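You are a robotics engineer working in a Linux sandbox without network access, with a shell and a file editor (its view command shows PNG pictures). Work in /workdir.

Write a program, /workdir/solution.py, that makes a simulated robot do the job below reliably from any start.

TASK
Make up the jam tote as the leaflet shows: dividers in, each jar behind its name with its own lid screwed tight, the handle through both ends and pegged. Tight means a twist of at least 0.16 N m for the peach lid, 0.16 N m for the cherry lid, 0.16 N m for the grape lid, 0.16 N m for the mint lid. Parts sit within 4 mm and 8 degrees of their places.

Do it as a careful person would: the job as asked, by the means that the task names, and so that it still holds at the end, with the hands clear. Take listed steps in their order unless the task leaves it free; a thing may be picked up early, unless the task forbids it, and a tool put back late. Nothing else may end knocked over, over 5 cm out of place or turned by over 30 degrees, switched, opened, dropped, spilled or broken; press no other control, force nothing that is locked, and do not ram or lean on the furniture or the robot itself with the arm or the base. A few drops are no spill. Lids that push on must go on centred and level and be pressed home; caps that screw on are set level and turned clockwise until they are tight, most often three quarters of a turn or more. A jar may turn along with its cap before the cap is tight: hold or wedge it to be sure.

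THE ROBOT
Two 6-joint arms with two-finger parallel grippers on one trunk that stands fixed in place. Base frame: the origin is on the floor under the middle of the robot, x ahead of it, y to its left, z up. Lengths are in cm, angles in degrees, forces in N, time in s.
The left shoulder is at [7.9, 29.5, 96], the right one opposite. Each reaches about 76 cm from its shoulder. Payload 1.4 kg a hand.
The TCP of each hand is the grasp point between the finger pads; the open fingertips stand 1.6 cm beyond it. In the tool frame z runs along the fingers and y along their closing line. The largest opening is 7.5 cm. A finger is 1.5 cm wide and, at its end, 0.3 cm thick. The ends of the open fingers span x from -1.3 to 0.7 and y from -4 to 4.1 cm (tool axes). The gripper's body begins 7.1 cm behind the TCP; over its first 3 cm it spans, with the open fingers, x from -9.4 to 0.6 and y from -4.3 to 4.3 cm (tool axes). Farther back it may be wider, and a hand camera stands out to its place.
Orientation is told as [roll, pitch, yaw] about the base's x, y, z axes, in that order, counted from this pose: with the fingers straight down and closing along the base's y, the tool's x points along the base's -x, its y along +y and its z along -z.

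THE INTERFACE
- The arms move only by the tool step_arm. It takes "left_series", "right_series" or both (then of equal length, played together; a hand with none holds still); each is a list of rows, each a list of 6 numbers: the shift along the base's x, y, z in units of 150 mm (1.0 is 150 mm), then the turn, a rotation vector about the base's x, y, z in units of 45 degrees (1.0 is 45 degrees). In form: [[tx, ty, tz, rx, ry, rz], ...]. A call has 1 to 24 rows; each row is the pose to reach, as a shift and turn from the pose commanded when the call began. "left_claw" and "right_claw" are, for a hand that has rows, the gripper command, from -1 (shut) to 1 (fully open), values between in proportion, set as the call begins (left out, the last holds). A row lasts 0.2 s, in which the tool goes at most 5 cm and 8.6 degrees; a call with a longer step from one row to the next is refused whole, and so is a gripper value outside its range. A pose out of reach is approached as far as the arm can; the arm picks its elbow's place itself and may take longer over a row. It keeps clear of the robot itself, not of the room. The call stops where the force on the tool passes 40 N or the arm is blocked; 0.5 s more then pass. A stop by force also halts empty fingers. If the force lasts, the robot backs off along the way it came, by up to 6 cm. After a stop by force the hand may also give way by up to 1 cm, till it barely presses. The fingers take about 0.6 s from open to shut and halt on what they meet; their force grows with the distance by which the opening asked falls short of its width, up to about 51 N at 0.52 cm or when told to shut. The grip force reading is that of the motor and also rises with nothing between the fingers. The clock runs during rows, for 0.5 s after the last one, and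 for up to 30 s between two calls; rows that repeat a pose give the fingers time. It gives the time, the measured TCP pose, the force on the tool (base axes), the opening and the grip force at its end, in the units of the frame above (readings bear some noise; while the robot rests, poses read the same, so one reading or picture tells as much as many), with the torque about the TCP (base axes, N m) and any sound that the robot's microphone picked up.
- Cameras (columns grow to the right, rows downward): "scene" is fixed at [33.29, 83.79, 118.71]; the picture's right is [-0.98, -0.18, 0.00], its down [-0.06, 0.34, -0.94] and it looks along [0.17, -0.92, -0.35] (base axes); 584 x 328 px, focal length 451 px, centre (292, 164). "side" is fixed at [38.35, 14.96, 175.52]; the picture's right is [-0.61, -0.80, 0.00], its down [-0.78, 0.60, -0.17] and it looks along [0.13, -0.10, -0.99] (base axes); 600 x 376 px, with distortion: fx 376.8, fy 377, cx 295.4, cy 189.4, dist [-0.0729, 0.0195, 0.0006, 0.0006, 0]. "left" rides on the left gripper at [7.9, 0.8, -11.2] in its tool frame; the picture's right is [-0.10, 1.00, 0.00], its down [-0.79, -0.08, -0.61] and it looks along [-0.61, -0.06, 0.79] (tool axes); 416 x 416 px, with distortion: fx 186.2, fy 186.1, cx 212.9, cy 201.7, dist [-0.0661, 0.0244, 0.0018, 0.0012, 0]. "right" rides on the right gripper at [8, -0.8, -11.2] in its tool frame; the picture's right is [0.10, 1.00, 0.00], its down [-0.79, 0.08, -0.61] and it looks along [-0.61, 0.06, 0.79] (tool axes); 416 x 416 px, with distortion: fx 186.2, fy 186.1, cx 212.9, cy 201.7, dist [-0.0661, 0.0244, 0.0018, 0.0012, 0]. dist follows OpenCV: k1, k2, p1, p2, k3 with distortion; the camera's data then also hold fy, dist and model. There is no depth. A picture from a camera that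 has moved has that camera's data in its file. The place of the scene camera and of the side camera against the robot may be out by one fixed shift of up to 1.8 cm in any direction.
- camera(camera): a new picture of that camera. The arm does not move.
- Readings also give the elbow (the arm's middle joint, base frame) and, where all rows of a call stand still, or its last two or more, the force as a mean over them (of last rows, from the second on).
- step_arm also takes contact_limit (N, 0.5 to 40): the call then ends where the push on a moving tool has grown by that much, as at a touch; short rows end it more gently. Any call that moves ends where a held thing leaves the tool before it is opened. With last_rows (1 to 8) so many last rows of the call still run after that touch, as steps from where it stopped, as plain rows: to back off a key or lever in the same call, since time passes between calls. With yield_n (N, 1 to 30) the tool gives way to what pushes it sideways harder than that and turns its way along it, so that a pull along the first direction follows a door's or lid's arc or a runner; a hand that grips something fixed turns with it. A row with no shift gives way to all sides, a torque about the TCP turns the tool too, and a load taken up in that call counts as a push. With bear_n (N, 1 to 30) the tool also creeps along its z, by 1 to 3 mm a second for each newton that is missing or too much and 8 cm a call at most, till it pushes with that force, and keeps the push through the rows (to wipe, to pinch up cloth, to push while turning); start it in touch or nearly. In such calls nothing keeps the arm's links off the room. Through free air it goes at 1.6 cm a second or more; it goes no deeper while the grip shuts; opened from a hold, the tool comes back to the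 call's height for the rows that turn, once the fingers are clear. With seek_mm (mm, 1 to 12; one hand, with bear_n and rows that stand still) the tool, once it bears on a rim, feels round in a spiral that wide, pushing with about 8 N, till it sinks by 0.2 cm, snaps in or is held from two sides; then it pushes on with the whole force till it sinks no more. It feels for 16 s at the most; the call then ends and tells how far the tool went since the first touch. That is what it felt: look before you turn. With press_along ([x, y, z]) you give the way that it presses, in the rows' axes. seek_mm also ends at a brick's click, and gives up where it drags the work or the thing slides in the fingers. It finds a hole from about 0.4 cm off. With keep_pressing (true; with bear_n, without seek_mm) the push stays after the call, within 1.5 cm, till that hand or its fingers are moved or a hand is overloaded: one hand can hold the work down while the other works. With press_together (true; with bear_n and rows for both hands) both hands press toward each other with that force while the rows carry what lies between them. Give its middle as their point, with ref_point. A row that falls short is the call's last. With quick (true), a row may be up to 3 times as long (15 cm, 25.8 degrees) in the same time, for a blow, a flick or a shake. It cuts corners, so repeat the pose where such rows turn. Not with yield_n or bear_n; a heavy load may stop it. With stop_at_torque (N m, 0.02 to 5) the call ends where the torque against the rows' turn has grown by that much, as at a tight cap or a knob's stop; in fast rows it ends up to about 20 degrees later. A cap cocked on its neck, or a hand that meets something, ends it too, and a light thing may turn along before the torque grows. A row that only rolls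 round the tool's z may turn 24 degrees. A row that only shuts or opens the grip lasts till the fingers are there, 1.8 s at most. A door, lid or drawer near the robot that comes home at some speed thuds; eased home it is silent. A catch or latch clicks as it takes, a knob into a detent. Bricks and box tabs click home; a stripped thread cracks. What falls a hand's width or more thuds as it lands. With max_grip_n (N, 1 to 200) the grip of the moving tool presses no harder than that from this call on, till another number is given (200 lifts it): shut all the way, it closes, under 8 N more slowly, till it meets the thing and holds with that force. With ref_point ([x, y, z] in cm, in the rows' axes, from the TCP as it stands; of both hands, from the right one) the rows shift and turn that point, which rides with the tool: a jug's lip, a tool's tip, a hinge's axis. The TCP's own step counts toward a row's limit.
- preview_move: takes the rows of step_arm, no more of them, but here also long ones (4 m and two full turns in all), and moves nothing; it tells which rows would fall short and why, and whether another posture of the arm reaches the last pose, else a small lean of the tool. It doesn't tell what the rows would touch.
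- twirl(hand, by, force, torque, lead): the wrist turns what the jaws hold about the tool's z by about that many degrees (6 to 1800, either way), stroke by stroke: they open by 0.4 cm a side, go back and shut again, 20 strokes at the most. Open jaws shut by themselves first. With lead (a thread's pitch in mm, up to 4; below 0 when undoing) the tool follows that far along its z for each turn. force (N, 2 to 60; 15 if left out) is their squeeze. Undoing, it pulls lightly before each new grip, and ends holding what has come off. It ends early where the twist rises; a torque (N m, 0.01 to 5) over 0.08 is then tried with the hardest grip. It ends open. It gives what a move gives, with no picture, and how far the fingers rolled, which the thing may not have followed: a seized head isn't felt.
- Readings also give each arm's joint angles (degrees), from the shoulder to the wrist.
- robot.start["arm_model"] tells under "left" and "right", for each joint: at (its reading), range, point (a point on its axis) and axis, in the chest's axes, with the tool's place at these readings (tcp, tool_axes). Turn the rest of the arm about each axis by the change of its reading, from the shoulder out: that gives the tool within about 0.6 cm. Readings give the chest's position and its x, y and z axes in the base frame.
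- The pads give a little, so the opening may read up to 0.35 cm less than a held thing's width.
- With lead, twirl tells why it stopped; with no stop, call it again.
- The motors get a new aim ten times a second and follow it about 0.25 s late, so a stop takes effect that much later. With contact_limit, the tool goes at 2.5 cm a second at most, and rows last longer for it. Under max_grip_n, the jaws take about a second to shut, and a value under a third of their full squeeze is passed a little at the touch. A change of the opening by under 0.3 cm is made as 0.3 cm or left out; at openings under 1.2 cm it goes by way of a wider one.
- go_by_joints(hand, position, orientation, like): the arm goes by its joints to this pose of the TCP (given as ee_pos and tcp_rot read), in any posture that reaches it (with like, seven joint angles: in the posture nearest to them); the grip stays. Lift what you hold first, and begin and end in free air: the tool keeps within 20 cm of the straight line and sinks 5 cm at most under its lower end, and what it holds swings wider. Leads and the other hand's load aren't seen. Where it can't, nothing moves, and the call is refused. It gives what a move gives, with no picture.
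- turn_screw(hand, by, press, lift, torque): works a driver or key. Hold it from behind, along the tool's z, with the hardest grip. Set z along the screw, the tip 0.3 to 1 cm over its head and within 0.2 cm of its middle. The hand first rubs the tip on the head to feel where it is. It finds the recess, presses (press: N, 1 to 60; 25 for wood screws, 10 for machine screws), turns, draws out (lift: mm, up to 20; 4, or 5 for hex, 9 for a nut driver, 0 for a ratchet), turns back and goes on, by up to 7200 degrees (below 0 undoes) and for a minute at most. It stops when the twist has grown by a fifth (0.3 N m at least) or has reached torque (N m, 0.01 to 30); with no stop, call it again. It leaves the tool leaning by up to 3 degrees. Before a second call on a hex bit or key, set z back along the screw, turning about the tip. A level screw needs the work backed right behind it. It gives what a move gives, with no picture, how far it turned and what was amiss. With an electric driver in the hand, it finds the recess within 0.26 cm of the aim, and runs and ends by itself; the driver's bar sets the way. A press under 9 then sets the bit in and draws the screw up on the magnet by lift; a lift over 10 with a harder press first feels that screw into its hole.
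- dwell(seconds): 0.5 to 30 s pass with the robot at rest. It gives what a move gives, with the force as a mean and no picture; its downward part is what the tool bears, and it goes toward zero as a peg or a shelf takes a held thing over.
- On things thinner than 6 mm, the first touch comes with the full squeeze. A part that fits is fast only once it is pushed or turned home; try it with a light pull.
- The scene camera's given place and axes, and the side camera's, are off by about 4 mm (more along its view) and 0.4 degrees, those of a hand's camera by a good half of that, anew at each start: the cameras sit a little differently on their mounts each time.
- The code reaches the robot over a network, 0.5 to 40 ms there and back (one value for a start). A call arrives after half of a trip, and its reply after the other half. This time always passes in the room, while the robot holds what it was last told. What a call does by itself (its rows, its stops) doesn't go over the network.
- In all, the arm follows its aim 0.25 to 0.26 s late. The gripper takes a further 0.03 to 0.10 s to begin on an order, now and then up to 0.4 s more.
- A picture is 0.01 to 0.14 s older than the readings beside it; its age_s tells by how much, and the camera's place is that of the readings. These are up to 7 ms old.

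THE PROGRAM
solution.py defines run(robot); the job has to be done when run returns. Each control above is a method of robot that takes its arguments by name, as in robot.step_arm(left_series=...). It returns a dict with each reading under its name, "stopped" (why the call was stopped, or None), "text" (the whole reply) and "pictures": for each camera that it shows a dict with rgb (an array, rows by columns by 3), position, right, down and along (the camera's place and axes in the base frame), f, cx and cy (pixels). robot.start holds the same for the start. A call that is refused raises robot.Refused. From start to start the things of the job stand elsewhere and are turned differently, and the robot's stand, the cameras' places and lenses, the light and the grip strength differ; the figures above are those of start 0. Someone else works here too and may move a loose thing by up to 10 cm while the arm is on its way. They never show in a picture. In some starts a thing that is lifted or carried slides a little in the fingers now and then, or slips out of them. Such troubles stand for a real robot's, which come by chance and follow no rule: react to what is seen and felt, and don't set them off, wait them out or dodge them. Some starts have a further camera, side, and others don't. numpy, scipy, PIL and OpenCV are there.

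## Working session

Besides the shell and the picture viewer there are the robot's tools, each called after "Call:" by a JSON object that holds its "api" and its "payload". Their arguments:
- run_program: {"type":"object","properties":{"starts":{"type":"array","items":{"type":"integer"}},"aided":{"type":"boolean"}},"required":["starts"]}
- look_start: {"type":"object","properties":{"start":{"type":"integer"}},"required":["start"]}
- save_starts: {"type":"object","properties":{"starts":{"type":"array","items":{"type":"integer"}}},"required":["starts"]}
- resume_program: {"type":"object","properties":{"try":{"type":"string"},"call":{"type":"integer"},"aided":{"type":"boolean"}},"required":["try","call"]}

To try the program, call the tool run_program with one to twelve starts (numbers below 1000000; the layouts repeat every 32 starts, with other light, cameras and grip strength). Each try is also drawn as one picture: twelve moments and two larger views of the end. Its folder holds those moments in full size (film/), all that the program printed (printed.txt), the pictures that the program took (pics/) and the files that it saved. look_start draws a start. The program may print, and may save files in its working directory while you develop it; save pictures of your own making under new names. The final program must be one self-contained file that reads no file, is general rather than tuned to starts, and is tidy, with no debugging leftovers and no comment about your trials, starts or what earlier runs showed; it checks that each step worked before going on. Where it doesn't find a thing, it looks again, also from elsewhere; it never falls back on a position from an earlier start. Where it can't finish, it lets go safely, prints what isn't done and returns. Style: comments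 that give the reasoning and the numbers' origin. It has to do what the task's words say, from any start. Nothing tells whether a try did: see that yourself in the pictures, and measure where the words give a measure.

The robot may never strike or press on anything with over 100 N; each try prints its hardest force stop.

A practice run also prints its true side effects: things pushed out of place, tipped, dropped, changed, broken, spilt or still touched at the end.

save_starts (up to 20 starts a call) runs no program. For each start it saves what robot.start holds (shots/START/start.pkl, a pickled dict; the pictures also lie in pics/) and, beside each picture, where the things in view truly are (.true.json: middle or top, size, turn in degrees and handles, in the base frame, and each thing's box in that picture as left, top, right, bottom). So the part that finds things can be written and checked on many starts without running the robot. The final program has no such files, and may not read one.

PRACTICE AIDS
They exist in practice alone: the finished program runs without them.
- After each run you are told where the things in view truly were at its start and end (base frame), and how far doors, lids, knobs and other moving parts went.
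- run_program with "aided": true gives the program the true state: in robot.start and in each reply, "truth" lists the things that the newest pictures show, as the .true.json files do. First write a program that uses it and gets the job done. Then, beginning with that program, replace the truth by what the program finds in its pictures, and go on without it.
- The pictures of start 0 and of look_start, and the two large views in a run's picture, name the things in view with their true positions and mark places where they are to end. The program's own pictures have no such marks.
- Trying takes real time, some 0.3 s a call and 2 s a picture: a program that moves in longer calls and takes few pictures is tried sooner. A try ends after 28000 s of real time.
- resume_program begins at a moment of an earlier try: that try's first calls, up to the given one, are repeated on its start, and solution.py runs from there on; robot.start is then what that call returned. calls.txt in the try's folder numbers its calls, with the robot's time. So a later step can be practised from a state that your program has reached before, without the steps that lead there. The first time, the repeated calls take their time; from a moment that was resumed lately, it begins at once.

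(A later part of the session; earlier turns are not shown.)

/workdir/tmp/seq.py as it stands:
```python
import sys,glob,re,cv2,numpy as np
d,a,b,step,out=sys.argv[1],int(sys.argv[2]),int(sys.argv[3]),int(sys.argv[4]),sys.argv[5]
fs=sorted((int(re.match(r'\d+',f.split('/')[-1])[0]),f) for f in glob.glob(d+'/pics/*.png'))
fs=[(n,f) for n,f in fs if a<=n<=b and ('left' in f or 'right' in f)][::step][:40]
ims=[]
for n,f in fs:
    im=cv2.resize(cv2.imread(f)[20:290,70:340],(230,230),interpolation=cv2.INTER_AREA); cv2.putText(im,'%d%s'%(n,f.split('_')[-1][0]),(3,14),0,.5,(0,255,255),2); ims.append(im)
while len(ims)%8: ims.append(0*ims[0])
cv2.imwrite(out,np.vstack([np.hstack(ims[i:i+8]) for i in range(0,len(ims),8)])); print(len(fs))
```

Call:
{"api": "run_program", "payload": {"starts": [21,15,18,2,10,26,20,13], "aided": true}}

```text
start 21: the program crashed; ended at 236 s after 156 calls; force stops 0; side effects: none; picture: runs/054_start21/film.png
truly, at the start (base frame, cm): divider middle [45.5, 13.5, 76.4], turned -90.0 degrees; divider middle [45.5, 8.5, 76.4], turned -90.0 degrees; peach jam jar middle [61.0, 28.5, 77.4], turned -90.0 degrees; cherry jam jar middle [45.0, 28.5, 77.4], turned -90.0 degrees; grape jam jar middle [53.0, 23.0, 77.4], turned -90.0 degrees; mint jam jar middle [67.5, 22.5, 77.4], turned -90.0 degrees; handle bar middle [67.5, 2.0, 76.6], turned -90.0 degrees; handle peg middle [47.0, 3.4, 76.6], turned -43.0 degrees; handle peg middle [45.5, -2.2, 76.6], turned -90.0 degrees; peach lid middle [53.0, -11.0, 75.4], turned -90.0 degrees; cherry lid middle [61.0, -16.5, 75.4], turned -90.0 degrees; grape lid middle [44.5, -9.0, 75.4], turned -90.0 degrees; mint lid middle [45.5, -16.8, 75.4], turned -90.0 degrees;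 orange t-shirt middle [61.1, 49.3, 77.2], its own corners (two of the hem, then the upper outer ends) [[61.5, 41.4, 74.1], [60.7, 48.6, 74.1], [70.9, 54.2, 74.1], [53.4, 43.8, 74.1]], the middle of its top edge [63.3, 57.7, 74.5], 21% lying open
truly, at the end (base frame, cm): divider middle [45.5, 13.5, 76.4], turned -90.0 degrees; divider middle [45.5, 8.5, 76.4], turned -90.0 degrees; peach jam jar middle [61.0, 28.5, 77.4], turned -90.0 degrees; cherry jam jar middle [45.0, 28.5, 77.4], turned -90.0 degrees; grape jam jar middle [53.0, 23.0, 77.4], turned -90.0 degrees; mint jam jar middle [67.5, 22.5, 77.4], turned -90.0 degrees; handle bar middle [56.1, 6.4, 85.4], turned -90.0 degrees; handle peg middle [56.1, 18.4, 85.9], turned -63.0 degrees; handle peg middle [56.1, -5.6, 85.8], turned -166.0 degrees; peach lid middle [53.0, -11.0, 75.4], turned -90.0 degrees; cherry lid middle [61.0, -16.5, 75.4], turned -90.0 degrees; grape lid middle [44.5, -9.0, 75.4], turned -90.0 degrees; mint lid middle [45.5, -16.8, 75.4], turned -90.0 degrees; orange t-shirt middle [61.1, 49.3, 77.2], its own corners (two of the hem, then the upper outer ends) [[61.5, 41.4, 74.1], [60.7, 48.6, 74.1], [70.9, 54.2, 74.1], [53.4, 43.8, 74.1]], the middle of its top edge [63.3, 57.7, 74.5], 21% lying open; wooden tote middle [56.2, 6.6, 81.1], turned -90.0 degrees; prep board middle [56.0, 6.0, 75.4], turned -90.0 degrees
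The tote is made up.
practice scenario, not a whole program

start 15: the program crashed; ended at 431 s after 257 calls; force stops 0; side effects: none; picture: runs/054_start15/film.png
truly, at the start (base frame, cm): divider middle [45.5, -1.5, 76.4], turned -90.0 degrees; divider middle [45.5, -6.5, 76.4], turned -90.0 degrees; peach jam jar middle [59.6, 14.6, 77.4], turned 100.0 degrees; cherry jam jar middle [45.0, 13.5, 77.4], turned -90.0 degrees; grape jam jar middle [52.0, 9.9, 77.4], turned 68.0 degrees; mint jam jar middle [67.5, 7.5, 77.4], turned -90.0 degrees; handle bar middle [67.5, -13.0, 76.6], turned -90.0 degrees; handle peg middle [45.5, -12.8, 76.6], turned -90.0 degrees; handle peg middle [45.5, -17.2, 76.6], turned -90.0 degrees; peach lid middle [53.0, -26.0, 75.4], turned -90.0 degrees; cherry lid middle [61.0, -31.5, 75.4], turned -90.0 degrees; grape lid middle [46.2, -24.4, 75.4], turned -158.0 degrees; mint lid middle [45.5, -31.8, 75.4], turned -90.0 degrees; wooden tote middle [56.0, -9.0, 81.1], turned -90.0 degrees; prep board middle [56.0, -9.0, 75.4], turned -90.0 degrees; orange t-shirt middle [61.1, 34.3, 77.2], its own corners (two of the hem, then the upper outer ends) [[61.6, 26.4, 74.1], [60.7, 33.6, 74.1], [70.9, 39.2, 74.1], [53.4, 28.8, 74.1]], the middle of its top edge [63.3, 42.7, 74.5], 21% lying open
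truly, at the end (base frame, cm): divider middle [45.5, -1.5, 76.4], turned -90.0 degrees; divider middle [45.5, -6.5, 76.4], turned -90.0 degrees; peach jam jar middle [59.6, 14.6, 77.4], turned 100.0 degrees; cherry jam jar middle [45.0, 13.5, 77.4], turned -90.0 degrees; grape jam jar middle [52.0, 9.9, 77.4], turned 68.0 degrees; mint jam jar middle [67.5, 7.5, 77.4], turned -90.0 degrees; handle bar middle [56.0, -9.1, 85.4], turned -90.0 degrees; handle peg middle [64.9, 1.8, 76.4], turned -140.0 degrees; handle peg middle [56.0, -21.1, 85.8], turned 175.0 degrees; peach lid middle [53.0, -26.0, 75.4], turned -90.0 degrees; cherry lid middle [61.0, -31.5, 75.4], turned -90.0 degrees; grape lid middle [46.2, -24.4, 75.4], turned -158.0 degrees; mint lid middle [45.5, -31.8, 75.4], turned -90.0 degrees; orange t-shirt middle [61.1, 34.3, 77.2], its own corners (two of the hem, then the upper outer ends) [[61.6, 26.4, 74.1], [60.7, 33.6, 74.1], [70.9, 39.2, 74.1], [53.4, 28.8, 74.1]], the middle of its top edge [63.3, 42.7, 74.5], 21% lying open; wooden tote middle [56.0, -8.9, 81.1], turned -89.0 degrees; prep board middle [56.0, -9.0, 75.4], turned -90.0 degrees
Trouble (peg the handle's right end): the peg does not go in
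The tote is made up.
practice scenario, not a whole program

start 18: the program crashed; ended at 495 s after 296 calls; force stops 0; side effects: none; picture: runs/054_start18/film.png
truly, at the start (base frame, cm): divider middle [45.5, 8.5, 76.4], turned -90.0 degrees; divider middle [45.5, 3.5, 76.4], turned -90.0 degrees; peach jam jar middle [61.0, 23.5, 77.4], turned -90.0 degrees; cherry jam jar middle [46.9, 21.7, 77.4], turned 88.0 degrees; grape jam jar middle [53.0, 18.0, 77.4], turned -90.0 degrees; mint jam jar middle [67.0, 16.3, 77.4], turned -11.0 degrees; handle bar middle [67.5, -3.0, 76.6], turned -90.0 degrees; handle peg middle [47.1, -3.2, 76.6], turned -32.0 degrees; handle peg middle [45.5, -7.2, 76.6], turned -90.0 degrees; peach lid middle [52.2, -17.7, 75.4], turned -50.0 degrees; cherry lid middle [61.0, -21.5, 75.4], turned -90.0 degrees; grape lid middle [44.5, -14.0, 75.4], turned -90.0 degrees; mint lid middle [45.5, -21.8, 75.4], turned -90.0 degrees; orange t-shirt middle [61.1, 44.3, 77.2], its own corners (two of the hem, then the upper outer ends) [[61.6, 36.4, 74.1], [60.7, 43.6, 74.1], [70.9, 49.2, 74.1], [53.4, 38.8, 74.1]], the middle of its top edge [63.3, 52.7, 74.5], 21% lying open
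truly, at the end (base frame, cm): divider middle [45.5, 8.5, 76.4], turned -90.0 degrees; divider middle [45.5, 3.5, 76.4], turned -90.0 degrees; peach jam jar middle [61.0, 23.5, 77.4], turned -90.0 degrees; cherry jam jar middle [46.9, 21.7, 77.4], turned 88.0 degrees; grape jam jar middle [53.0, 18.0, 77.4], turned -90.0 degrees; mint jam jar middle [67.0, 16.3, 77.4], turned -11.0 degrees; handle bar middle [56.0, 0.9, 85.4], turned -91.0 degrees; handle peg middle [56.1, 12.9, 85.8], turned -168.0 degrees; handle peg middle [55.8, -11.0, 85.8], turned -159.0 degrees; peach lid middle [52.2, -17.7, 75.4], turned -50.0 degrees; cherry lid middle [61.0, -21.5, 75.4], turned -90.0 degrees; grape lid middle [44.5, -14.0, 75.4], turned -90.0 degrees; mint lid middle [45.5, -21.8, 75.4], turned -90.0 degrees; orange t-shirt middle [61.1, 44.3, 77.2], its own corners (two of the hem, then the upper outer ends) [[61.6, 36.4, 74.1], [60.7, 43.6, 74.1], [70.9, 49.2, 74.1], [53.4, 38.8, 74.1]], the middle of its top edge [63.3, 52.7, 74.5], 21% lying open
Trouble (peg the handle's left end): the fingers missed the peg
Trouble (peg the handle's left end): the peg had to be moved first
Trouble (peg the handle's right end): the peg was heard to fall
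The tote is made up.
practice scenario, not a whole program

start 2: the program crashed; ended at 251 s after 164 calls; force stops 0; side effects: none; picture: runs/054_start2/film.png
truly, at the start (base frame, cm): divider middle [45.5, 3.5, 76.4], turned -90.0 degrees; divider middle [45.5, -1.5, 76.4], turned -90.0 degrees; peach jam jar middle [61.0, 18.5, 77.4], turned -90.0 degrees; cherry jam jar middle [45.0, 18.5, 77.4], turned -90.0 degrees; grape jam jar middle [53.1, 11.4, 77.4], turned 81.0 degrees; mint jam jar middle [67.5, 12.5, 77.4], turned -90.0 degrees; handle bar middle [67.5, -8.0, 76.6], turned -90.0 degrees; handle peg middle [45.5, -7.8, 76.6], turned -90.0 degrees; handle peg middle [45.5, -12.2, 76.6], turned -90.0 degrees; peach lid middle [53.0, -21.0, 75.4], turned -90.0 degrees; cherry lid middle [61.0, -26.5, 75.4], turned -90.0 degrees; grape lid middle [46.1, -20.1, 75.4], turned 139.0 degrees; mint lid middle [45.5, -26.8, 75.4], turned -90.0 degrees; wooden tote middle [56.0, -4.0, 81.1], turned -90.0 degrees; prep board middle [56.0, -4.0, 75.4], turned -90.0 degrees; orange t-shirt middle [61.1, 39.3, 77.2], its own corners (two of the hem, then the upper outer ends) [[61.6, 31.4, 74.1], [60.7, 38.6, 74.1], [70.9, 44.2, 74.1], [53.4, 33.8, 74.1]], the middle of its top edge [63.3, 47.7, 74.5], 21% lying open
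truly, at the end (base frame, cm): divider middle [45.5, 3.5, 76.4], turned -90.0 degrees; divider middle [45.5, -1.5, 76.4], turned -90.0 degrees; peach jam jar middle [61.0, 18.5, 77.4], turned -90.0 degrees; cherry jam jar middle [45.0, 18.5, 77.4], turned -90.0 degrees; grape jam jar middle [53.1, 11.4, 77.4], turned 81.0 degrees; mint jam jar middle [67.5, 12.5, 77.4], turned -90.0 degrees; handle bar middle [55.9, -4.1, 85.4], turned -91.0 degrees; handle peg middle [56.1, 7.9, 85.8], turned -103.0 degrees; handle peg middle [55.8, -16.0, 85.8], turned 150.0 degrees; peach lid middle [53.0, -21.0, 75.4], turned -90.0 degrees; cherry lid middle [61.0, -26.5, 75.4], turned -90.0 degrees; grape lid middle [46.1, -20.1, 75.4], turned 139.0 degrees; mint lid middle [45.5, -26.8, 75.4], turned -90.0 degrees; orange t-shirt middle [61.1, 39.3, 77.2], its own corners (two of the hem, then the upper outer ends) [[61.6, 31.4, 74.1], [60.7, 38.6, 74.1], [70.9, 44.2, 74.1], [53.4, 33.8, 74.1]], the middle of its top edge [63.3, 47.7, 74.5], 21% lying open; wooden tote middle [55.9, -4.0, 81.1], turned -91.0 degrees; prep board middle [56.0, -4.0, 75.4], turned -90.0 degrees
The tote is made up.
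practice scenario, not a whole program

start 10: the program crashed; ended at 256 s after 165 calls; force stops 0; side effects: none; picture: runs/054_start10/film.png
truly, at the start (base frame, cm): divider middle [45.5, -1.5, 76.4], turned -90.0 degrees; divider middle [45.5, -6.5, 76.4], turned -90.0 degrees; peach jam jar middle [61.0, 13.5, 77.4], turned -90.0 degrees; cherry jam jar middle [43.1, 15.3, 77.4], turned 81.0 degrees; grape jam jar middle [53.0, 8.0, 77.4], turned -90.0 degrees; mint jam jar middle [67.5, 7.5, 77.4], turned -90.0 degrees; handle bar middle [67.5, -13.0, 76.6], turned -90.0 degrees; handle peg middle [45.5, -12.8, 76.6], turned -90.0 degrees; handle peg middle [45.5, -17.2, 76.6], turned -90.0 degrees; peach lid middle [53.0, -26.0, 75.4], turned -90.0 degrees; cherry lid middle [61.0, -31.5, 75.4], turned -90.0 degrees; grape lid middle [44.5, -24.0, 75.4], turned -90.0 degrees; mint lid middle [45.5, -31.8, 75.4], turned -90.0 degrees; wooden tote middle [56.0, -9.0, 81.1], turned -90.0 degrees; prep board middle [56.0, -9.0, 75.4], turned -90.0 degrees; orange t-shirt middle [61.1, 34.3, 77.2], its own corners (two of the hem, then the upper outer ends) [[61.6, 26.4, 74.1], [60.7, 33.6, 74.1], [70.9, 39.2, 74.1], [53.4, 28.8, 74.1]], the middle of its top edge [63.3, 42.7, 74.5], 21% lying open
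truly, at the end (base frame, cm): divider middle [45.5, -1.5, 76.4], turned -90.0 degrees; divider middle [45.5, -6.5, 76.4], turned -90.0 degrees; peach jam jar middle [61.0, 13.5, 77.4], turned -90.0 degrees; cherry jam jar middle [43.1, 15.3, 77.4], turned 81.0 degrees; grape jam jar middle [53.0, 8.0, 77.4], turned -90.0 degrees; mint jam jar middle [67.5, 7.5, 77.4], turned -90.0 degrees; handle bar middle [55.9, -9.0, 85.4], turned -91.0 degrees; handle peg middle [56.1, 2.9, 85.8], turned -130.0 degrees; handle peg middle [55.8, -21.0, 85.8], turned -119.0 degrees; peach lid middle [53.0, -26.0, 75.4], turned -90.0 degrees; cherry lid middle [61.0, -31.5, 75.4], turned -90.0 degrees; grape lid middle [44.5, -24.0, 75.4], turned -90.0 degrees; mint lid middle [45.5, -31.8, 75.4], turned -90.0 degrees; orange t-shirt middle [61.1, 34.3, 77.2], its own corners (two of the hem, then the upper outer ends) [[61.6, 26.4, 74.1], [60.7, 33.6, 74.1], [70.9, 39.2, 74.1], [53.4, 28.8, 74.1]], the middle of its top edge [63.3, 42.7, 74.5], 21% lying open; wooden tote middle [55.9, -9.0, 81.1], turned -90.0 degrees; prep board middle [56.0, -9.0, 75.4], turned -90.0 degrees
The tote is made up.
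practice scenario, not a whole program

start 26: the program crashed; ended at 258 s after 173 calls; force stops 0; side effects: none; picture: runs/054_start26/film.png
truly, at the start (base frame, cm): divider middle [45.5, 13.5, 76.4], turned -90.0 degrees; divider middle [45.5, 8.5, 76.4], turned -90.0 degrees; peach jam jar middle [61.0, 28.5, 77.4], turned -90.0 degrees; cherry jam jar middle [45.0, 28.5, 77.4], turned -90.0 degrees; grape jam jar middle [53.5, 24.9, 77.4], turned -122.0 degrees; mint jam jar middle [67.5, 22.5, 77.4], turned -90.0 degrees; handle bar middle [67.5, 2.0, 76.6], turned -90.0 degrees; handle peg middle [45.5, 2.2, 76.6], turned -90.0 degrees; handle peg middle [45.5, -2.2, 76.6], turned -90.0 degrees; peach lid middle [54.0, -11.9, 75.4], turned 144.0 degrees; cherry lid middle [61.0, -16.5, 75.4], turned -90.0 degrees; grape lid middle [44.5, -9.0, 75.4], turned -90.0 degrees; mint lid middle [45.5, -16.8, 75.4], turned -90.0 degrees; wooden tote middle [56.0, 6.0, 81.1], turned -90.0 degrees; prep board middle [56.0, 6.0, 75.4], turned -90.0 degrees; orange t-shirt middle [61.1, 49.3, 77.2], its own corners (two of the hem, then the upper outer ends) [[61.6, 41.4, 74.1], [60.7, 48.6, 74.1], [70.9, 54.2, 74.1], [53.4, 43.8, 74.1]], the middle of its top edge [63.3, 57.7, 74.5], 21% lying open
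truly, at the end (base frame, cm): divider middle [45.5, 13.5, 76.4], turned -90.0 degrees; divider middle [45.5, 8.5, 76.4], turned -90.0 degrees; peach jam jar middle [61.0, 28.5, 77.4], turned -90.0 degrees; cherry jam jar middle [45.0, 28.5, 77.4], turned -90.0 degrees; grape jam jar middle [53.5, 24.9, 77.4], turned -122.0 degrees; mint jam jar middle [67.5, 22.5, 77.4], turned -90.0 degrees; handle bar middle [56.1, 5.5, 85.4], turned -89.0 degrees; handle peg middle [55.8, 17.5, 85.8], turned -8.0 degrees; handle peg middle [56.4, -6.5, 85.8], turned -162.0 degrees; peach lid middle [54.0, -11.9, 75.4], turned 144.0 degrees; cherry lid middle [61.0, -16.5, 75.4], turned -90.0 degrees; grape lid middle [44.5, -9.0, 75.4], turned -90.0 degrees; mint lid middle [45.5, -16.8, 75.4], turned -90.0 degrees; orange t-shirt middle [61.1, 49.3, 77.2], its own corners (two of the hem, then the upper outer ends) [[61.6, 41.4, 74.1], [60.7, 48.6, 74.1], [70.9, 54.2, 74.1], [53.4, 43.8, 74.1]], the middle of its top edge [63.3, 57.7, 74.5], 21% lying open; wooden tote middle [56.1, 5.4, 81.1], turned -89.0 degrees; prep board middle [56.0, 6.0, 75.4], turned -90.0 degrees
The tote is made up.
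practice scenario, not a whole program

start 20: the program crashed; ended at 268 s after 181 calls; force stops 0; side effects: none; picture: runs/054_start20/film.png
truly, at the start (base frame, cm): divider middle [45.5, 8.5, 76.4], turned -90.0 degrees; divider middle [45.5, 3.5, 76.4], turned -90.0 degrees; peach jam jar middle [61.0, 23.5, 77.4], turned -90.0 degrees; cherry jam jar middle [45.0, 23.5, 77.4], turned -90.0 degrees; grape jam jar middle [53.0, 18.0, 77.4], turned -90.0 degrees; mint jam jar middle [68.0, 19.0, 77.4], turned 117.0 degrees; handle bar middle [67.5, -3.0, 76.6], turned -90.0 degrees; handle peg middle [45.5, -2.8, 76.6], turned -90.0 degrees; handle peg middle [45.5, -7.2, 76.6], turned -90.0 degrees; peach lid middle [53.0, -16.0, 75.4], turned -90.0 degrees; cherry lid middle [61.0, -21.5, 75.4], turned -90.0 degrees; grape lid middle [44.5, -14.0, 75.4], turned -90.0 degrees; mint lid middle [45.5, -21.8, 75.4], turned -90.0 degrees; wooden tote middle [56.0, 1.0, 81.1], turned -90.0 degrees; prep board middle [56.0, 1.0, 75.4], turned -90.0 degrees
truly, at the end (base frame, cm): divider middle [45.5, 8.5, 76.4], turned -90.0 degrees; divider middle [45.5, 3.5, 76.4], turned -90.0 degrees; peach jam jar middle [61.0, 23.5, 77.4], turned -90.0 degrees; cherry jam jar middle [45.0, 23.5, 77.4], turned -90.0 degrees; grape jam jar middle [53.0, 18.0, 77.4], turned -90.0 degrees; mint jam jar middle [68.0, 19.0, 77.4], turned 117.0 degrees; handle bar middle [56.0, 0.9, 85.4], turned -91.0 degrees; handle peg middle [56.1, 12.8, 85.8], turned -27.0 degrees; handle peg middle [55.9, -11.1, 85.8], turned -99.0 degrees; peach lid middle [53.0, -16.0, 75.4], turned -90.0 degrees; cherry lid middle [61.0, -21.5, 75.4], turned -90.0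 degrees; grape lid middle [44.5, -14.0, 75.4], turned -90.0 degrees; mint lid middle [45.5, -21.8, 75.4], turned -90.0 degrees; orange t-shirt middle [61.1, 44.3, 77.2], its own corners (two of the hem, then the upper outer ends) [[61.6, 36.4, 74.1], [60.7, 43.6, 74.1], [70.9, 49.2, 74.1], [53.4, 38.8, 74.1]], the middle of its top edge [63.3, 52.7, 74.5], 21% lying open
The tote is made up.
practice scenario, not a whole program

start 13: the program crashed; ended at 218 s after 142 calls; force stops 0; side effects: none; picture: runs/054_start13/film.png
truly, at the start (base frame, cm): divider middle [45.5, 13.5, 76.4], turned -90.0 degrees; divider middle [45.5, 8.5, 76.4], turned -90.0 degrees; peach jam jar middle [61.0, 28.5, 77.4], turned -90.0 degrees; cherry jam jar middle [45.0, 28.5, 77.4], turned -90.0 degrees; grape jam jar middle [54.0, 24.6, 77.4], turned -85.0 degrees; mint jam jar middle [67.5, 22.5, 77.4], turned -90.0 degrees; handle bar middle [67.5, 2.0, 76.6], turned -90.0 degrees; handle peg middle [45.5, 2.2, 76.6], turned -90.0 degrees; handle peg middle [45.5, -2.2, 76.6], turned -90.0 degrees; peach lid middle [52.1, -12.9, 75.4], turned -100.0 degrees; cherry lid middle [61.0, -16.5, 75.4], turned -90.0 degrees; grape lid middle [44.5, -9.0, 75.4], turned -90.0 degrees; mint lid middle [45.5, -16.8, 75.4], turned -90.0 degrees; wooden tote middle [56.0, 6.0, 81.1], turned -90.0 degrees; prep board middle [56.0, 6.0, 75.4], turned -90.0 degrees; orange t-shirt middle [61.1, 49.3, 77.2], its own corners (two of the hem, then the upper outer ends) [[61.6, 41.4, 74.1], [60.7, 48.6, 74.1], [70.9, 54.2, 74.1], [53.4, 43.8, 74.1]], the middle of its top edge [63.3, 57.7, 74.5], 21% lying open
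truly, at the end (base frame, cm): divider middle [45.5, 13.5, 76.4], turned -90.0 degrees; divider middle [45.5, 8.5, 76.4], turned -90.0 degrees; peach jam jar middle [61.0, 28.5, 77.4], turned -90.0 degrees; cherry jam jar middle [45.0, 28.5, 77.4], turned -90.0 degrees; grape jam jar middle [54.0, 24.6, 77.4], turned -85.0 degrees; mint jam jar middle [67.5, 22.5, 77.4], turned -90.0 degrees; handle bar middle [56.1, 5.7, 85.4], turned -90.0 degrees; handle peg middle [56.1, -6.3, 85.8], turned -102.0 degrees; peach lid middle [52.1, -12.9, 75.4], turned -100.0 degrees; cherry lid middle [61.0, -16.5, 75.4], turned -90.0 degrees; grape lid middle [44.5, -9.0, 75.4], turned -90.0 degrees; mint lid middle [45.5, -16.8, 75.4], turned -90.0 degrees; orange t-shirt middle [61.1, 49.3, 77.2], its own corners (two of the hem, then the upper outer ends) [[61.6, 41.4, 74.1], [60.7, 48.6, 74.1], [70.9, 54.2, 74.1], [53.4, 43.8, 74.1]], the middle of its top edge [63.3, 57.7, 74.5], 21% lying open; wooden tote middle [56.1, 5.9, 81.1], turned -90.0 degrees; prep board middle [56.0, 6.0, 75.4], turned -90.0 degrees
The tote is made up.
practice scenario, not a whole program
```

```bash
cd /workdir; for s in 21 2 10 26 20 18; do echo "$s: $(grep -h "SCEN\|\] slide\|centre_bar" runs/054_start$s/dev.txt | awk '{if($2=="slide") printf "[%.2f>%.2f] ",$4,$5; else printf "%s ",$2}')"; done; grep -h "SCEN\|\] slide\|centre_bar\|verify\|review\|PRINT\|TRUTH\|tap\|sits\|STATE\|TEXT" runs/054_start15/dev.txt | sed 's/np.float64//g; s/wooden tote[^;]*;//; s/handle //g; s/\(\.[0-9][0-9]\)[0-9]*/\1/g' | cut -c1-210 | tail -26; echo; grep -h "review" runs/054_start{13,21,2,10,26,20,18}/dev.txt | sed 's/\(\.[0-9][0-9]\)[0-9]*/\1/g; s/array([^)]*)//g' | cut -c1-100
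```

```text
21: [-0.06>-0.06] SCEN [-0.11>0.45] [0.13>-0.00] centre_bar [-0.17>-0.17] 
2: [0.06>0.06] SCEN [0.07>1.20] [0.25>0.15] centre_bar [-0.12>-0.12] 
10: [0.06>0.06] SCEN [0.17>1.80] [-0.02>-0.15] centre_bar [-0.00>-0.00] 
26: SCEN [-0.12>-0.90] [-0.17>-0.15] centre_bar [0.00>0.30] [0.16>0.16] 
20: SCEN [-0.06>-0.75] [-0.30>-0.30] centre_bar [-0.20>-0.30] [-0.19>-0.19] [-0.08>-0.08] 
18: [-0.10>-0.10] [-0.11>0.90] [-0.10>-0.10] SCEN [0.14>1.05] [0.19>2.40] [0.02>-0.00] centre_bar [-0.17>-0.15] 
[133] centre_bar calls 11 1.4s 
[133] STATE push-the-handle-to-the-middle
[145] TEXT ['heard: thud']
[196] PRINT Trouble (peg the handle's right end): the peg does not go in
[196] STATE trouble
[196] TRUTH divider [45.5, -1.5, 76.4] yaw -90.0 tilt 0; divider [45.5, -6.5, 76.4] yaw -90.0 tilt 0; peach jam jar [59.6, 14.6, 77.4] yaw 100.0 tilt 0; cherry jam jar [45.0, 13.5, 77.4] yaw -90.0 tilt 0; grape
[201] slide 1 0.37 0.59 39.11 39.23
[201] TRUTH bar [55.9, -9.0, 85.4] yaw -89.0 tilt 0; peg [64.9, 1.8, 76.4] yaw -140.0 tilt 180; peg [56.2, -22.0, 87.7] yaw 175.0 tilt 6; 
[203] verify [ 0.05  0.02 -0.12] 0.21 (0.81, 258)
[214] slide 1.0 0.06 0.74 44.87 59.35
[215] TRUTH bar [55.9, -9.4, 85.4] yaw -90.0 tilt 0; peg [64.9, 1.8, 76.4] yaw -140.0 tilt 180; peg [56.1, -22.0, 87.7] yaw 175.0 tilt 5; 
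[217] verify [ 0.08 -0.01 -0.14] 1.11 (0.95, 355)
[217] centre_bar calls 14 2.3s 
[217] STATE push-the-handle-to-the-middle
[226] slide 1.0 0.09 0.29 41.92 42.71
[226] TRUTH bar [55.9, -9.6, 85.4] yaw -90.0 tilt 0; peg [64.9, 1.8, 76.4] yaw -140.0 tilt 180; peg [56.0, -21.9, 87.7] yaw 175.0 tilt 5; 
[228] verify [ 0.05  0.01 -0.13] 0.81 (0.85, 317)
[228] centre_bar calls 11 2.1s 
[228] STATE push-the-handle-to-the-middle
[246] sits [-0.08  0.02 -0.08]
[250] slide -1 -0.23 -0.23 36.67 36.67
[250] TRUTH bar [56.0, -9.1, 85.4] yaw -90.0 tilt 0; peg [64.9, 1.8, 76.4] yaw -140.0 tilt 180; peg [56.0, -21.1, 85.8] yaw 175.0 tilt 0; 
[254] verify peg [-0.02 -0.01 -0.03] 0.26 (0.77, 46)
[254] STATE peg-the-handles-right-end
[257] PRINT The tote is made up.
[257] STATE end
```

```bash
cd /workdir && awk -F'[][]' '$2>=104 && $2<=150' runs/054_start15/dev.txt | sed 's/np.float64//g; s/wooden tote[^;]*;//; s/handle //g; s/\(\.[0-9][0-9]\)[0-9]*/\1/g' | grep -v "look True" | cut -c1-150 | tail -24; grep -h "STATE\|PRINT\|TEXT\|TRUTH bar\|TRUTH handle" runs/054_start18/dev.txt | sed 's/wooden tote[^;]*;//; s/handle //g' | grep -v divider | cut -c1-170 | tail -14; grep "TRUTH" runs/054_start13/dev.txt | tail -1 | cut -c1-220; python3 tmp/seq.py runs/054_start15 118 165 1 tmp/a.png; python3 -c "
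import cv2; im=cv2.imread('tmp/a.png'); cv2.imwrite('tmp/a.png',im[:460])"
```

```text
[109] verify peg [-0.03 -0.02  0.07] 0.87 (0.86, 39)
[109] STATE peg-the-handles-left-end
[111] travel calls 1 0.0s left at [-0.95 16.26 15.07] course -20 tilt 45 q [-24. -54.  70.  33.  -1.  -1.] err [ 0.02 -0.13 -0.02]
[118] travel calls 1 0.0s left at [ 0.99 12.34 18.85] course -31 tilt 43 q [-25. -44.  45.  51.   8.   4.] err [ 0.12  0.16 -0.07]
[119] slide 1.0 -0.06 0.89 38.90 61.86
[120] find_slide calls 3 0.6s 
[120] TRUTH bar [55.9, -8.7, 85.4] yaw -90.0 tilt 0; peg [56.3, 2.3, 85.1] yaw -32.0 tilt 5; peg [45.5, -17.2, 76.6] yaw -90.0 tilt 0; 
[122] verify [ 0.02 -0.   -0.13] 0.45 (0.93, 418)
[122] centre_bar calls 13 2.0s 
[122] STATE push-the-handle-to-the-middle
[123] travel calls 1 0.0s left at [-1.12 15.87 14.75] course -25 tilt 60 q [-24. -60.  91.   2.   3.   2.] err [-0.01  0.28 -0.62]
[130] travel calls 1 0.0s left at [-0.28 19.71 13.27] course 44 tilt 21 q [-15. -37.  38.  72.   6. -59.] err [-0.05 -0.08 -0.05]
[131] slide 1.0 0.26 0.44 45.24 46.60
[131] find_slide calls 2 0.4s 
[131] TRUTH bar [55.9, -9.1, 85.4] yaw -90.0 tilt 0; peg [56.2, 1.8, 85.1] yaw -38.0 tilt 5; peg [45.5, -17.2, 76.6] yaw -90.0 tilt 0; 
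[133] verify [ 0.04  0.01 -0.13] 0.55 (0.91, 406)
[133] centre_bar calls 11 1.4s 
[133] STATE push-the-handle-to-the-middle
[134] travel calls 1 0.1s right at [-10.48  -8.67   7.37] course 90 tilt 34 q [  9. -57.  86.  54. -36. -81.] err [ 0.18 -0.01  0.02]
[142] settle calls 4 0.0s (True, array([-0.09,  0.11,  0.09, -0.17,  0.19,  0.29]))
[145] TEXT ['heard: thud']
[146] pick calls 13 0.7s right peg gap 1.12
[147] travel calls 1 0.1s right at [ -0.7  -13.02  21.29] course -5 tilt 36 q [  8. -65.  68.  49.   1.  13.] err [ 0.01  0.06 -0.14]
[149] travel calls 1 0.1s left at [-3.08 -0.37 17.  ] course -11 tilt 54 q [-40. -44.  55.  31. -12. -29.] err [0.09 0.06 0.15]
[112] STATE trouble
[116] TRUTH bar [55.8, 0.9, 85.4] yaw -91.0 tilt 0; peg [43.0, 12.0, 75.4] yaw 3.0 tilt 90; peg [45.5, -7.2, 76.6] yaw -90.0 tilt 0; 
[152] TRUTH bar [55.9, 2.2, 85.4] yaw -91.0 tilt 0; peg [56.1, 14.1, 85.8] yaw -152.0 tilt 0; peg [45.5, -7.2, 76.6] yaw -90.0 tilt 0; 
[158] STATE peg-the-handles-left-end
[222] TEXT ['heard: thud']
[223] PRINT Trouble (peg the handle's right end): the peg was heard to fall
[223] STATE trouble
[228] TRUTH bar [55.9, 3.7, 85.4] yaw -91.0 tilt 0; peg [56.0, 15.6, 85.8] yaw -171.0 tilt 0; peg [56.9, -12.9, 75.5] yaw -149.0 tilt 90; 
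[245] TRUTH bar [55.9, 1.0, 85.4] yaw -91.0 tilt 0; peg [56.1, 12.9, 85.8] yaw -168.0 tilt 0; peg [56.9, -12.9, 75.5] yaw -149.0 tilt 90; 
[247] STATE push-the-handle-to-the-middle
[289] TRUTH bar [56.0, 0.9, 85.4] yaw -91.0 tilt 0; peg [56.1, 12.9, 85.8] yaw -168.0 tilt 0; peg [55.8, -11.0, 85.8] yaw -159.0 tilt 0; 
[293] STATE peg-the-handles-right-end
[296] PRINT The tote is made up.
[296] STATE end
[136] TRUTH handle bar [56.1, 5.7, 85.4] yaw -90.0 tilt 0; handle peg [56.0, 17.7, 85.8] yaw 0.0 tilt 0; handle peg [56.1, -6.3, 85.8] yaw -102.0 tilt 0; wooden tote [56.1, 5.9, 81.1] yaw -90.0 tilt 0;
19
```

View /workdir/tmp/a.png

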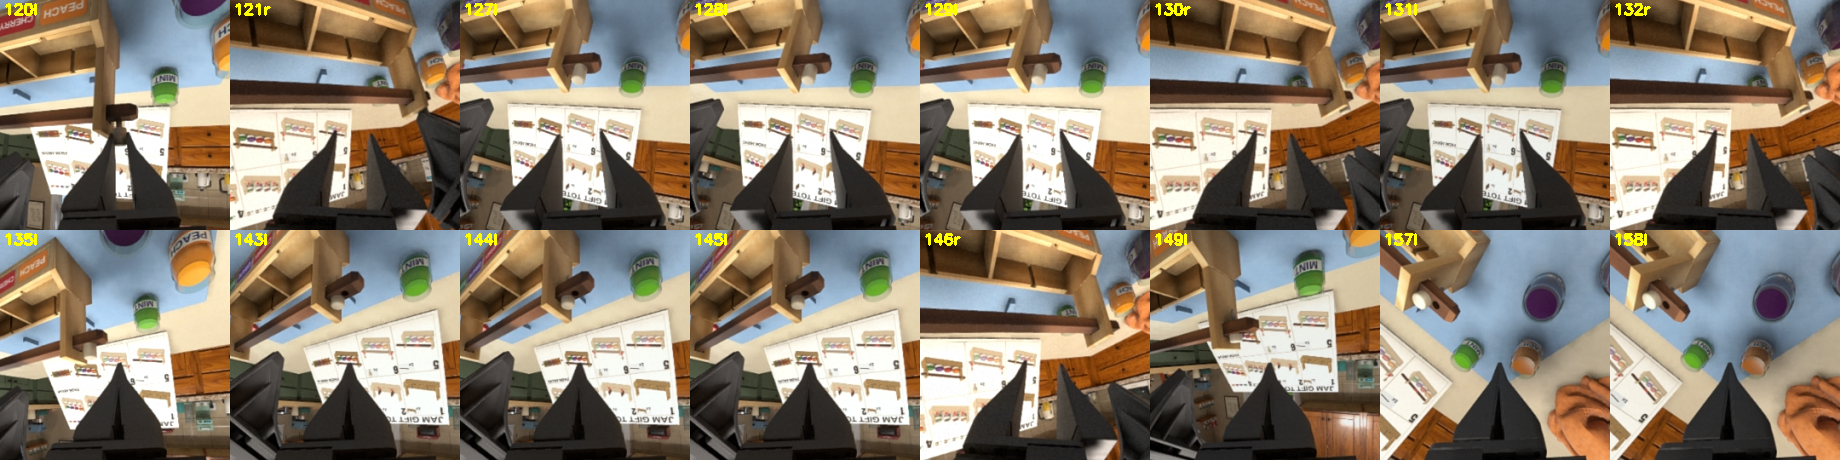

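```bash
cd /workdir && awk -F'[][]' '$2>=96 && $2<=120' runs/054_start15/dev.txt | sed 's/np.float64//g; s/handle //g; s/\(\.[0-9][0-9]\)[0-9]*/\1/g' | grep "SCEN\|TRUTH\|slide \|sits" | cut -c1-220; awk -F'[][]' '$2>=111 && $2<=117' runs/054_start15/moves.txt | sed 's/asked.*xyz/xyz/' | cut -c1-140; for s in 21 2 10; do grep -h "TRUTH" runs/054_start$s/dev.txt | sed -n 2,3p | sed 's/handle //g; s/yaw [-0-9.]* //g' | cut -c1-200; done
```

```text
[99] sits [-0.05  0.16 -0.08]
[99] SCEN slide 1 peg 0.9
[104] slide 1 -0.02 0.89 42.79 68.20
[105] find_slide calls 3 0.8s 
[105] TRUTH bar [55.9, -8.1, 85.4] yaw -90.0 tilt 0; peg [56.0, 3.8, 85.8] yaw -26.0 tilt 0; peg [45.5, -17.2, 76.6] yaw -90.0 tilt 0; wooden tote [56.0, -9.1, 81.1] yaw -90.0 tilt 0;
[119] slide 1.0 -0.06 0.89 38.90 61.86
[120] find_slide calls 3 0.6s 
[120] TRUTH bar [55.9, -8.7, 85.4] yaw -90.0 tilt 0; peg [56.3, 2.3, 85.1] yaw -32.0 tilt 5; peg [45.5, -17.2, 76.6] yaw -90.0 tilt 0; wooden tote [56.0, -9.7, 81.1] yaw -90.0 tilt 0;
[111] l q [-24.1 -53.7  70.5  32.6  -1.1  -1.3] xyz miss [-0.04  0.13 -0.01] F [ 2.7 -0.6 -0.3]
[113] l q [-24.3 -52.5  72.7  29.2  -1.   -1. ] xyz miss [-0.08 -0.14  0.07] F [0.6 1.  1.4]
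[114] l q [-24.2 -50.7  74.   26.3  -0.7  -1.4] xyz miss [-0.01 -0.2  -0.02] F [ 1.  -0.1  0.8]
[115] l q [-26.1 -48.9  70.8  27.8  -2.7  -2.9] xyz miss [0.17 0.24 0.02] F [-2.7  0.8  0.1]
[116] l q [-25.1 -50.2  73.4  26.1  -1.3  -2. ] xyz miss [-0.01  0.01 -0.04] F [ 3.4 -1.  -0.3]
[117] l q [-25.  -52.9  69.2  33.3  -1.4  -1.9] xyz miss [-0.07  0.06  0.06] F [-0.8 -0.3 -1.5]
[102] TRUTH bar [56.1, 6.5, 85.4] tilt 0; peg [56.0, 18.5, 85.8] tilt 0; peg [45.5, -2.2, 76.6] tilt 0; wooden tote [56.1, 6.0, 81.1] tilt 0;
[116] TRUTH bar [56.1, 6.1, 85.4] tilt 0; peg [56.1, 18.0, 85.8] tilt 0; peg [45.5, -2.2, 76.6] tilt 0; wooden tote [56.1, 6.0, 81.1] tilt 0;
[109] TRUTH bar [55.9, -2.6, 85.4] tilt 0; peg [56.0, 9.3, 85.8] tilt 0; peg [45.5, -12.2, 76.6] tilt 0; wooden tote [55.9, -4.0, 81.1] tilt 0;
[124] TRUTH bar [55.8, -3.8, 85.4] tilt 0; peg [56.0, 8.2, 85.8] tilt 0; peg [45.5, -12.2, 76.6] tilt 0; wooden tote [55.9, -4.0, 81.1] tilt 0;
[111] TRUTH bar [55.9, -7.1, 85.4] tilt 0; peg [56.0, 4.8, 85.8] tilt 0; peg [45.5, -17.2, 76.6] tilt 0; wooden tote [55.9, -9.0, 81.1] tilt 0;
[126] TRUTH bar [55.9, -9.0, 85.4] tilt 0; peg [56.0, 2.9, 85.8] tilt 0; peg [45.5, -17.2, 76.6] tilt 0; wooden tote [55.9, -9.0, 81.1] tilt 0;
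```

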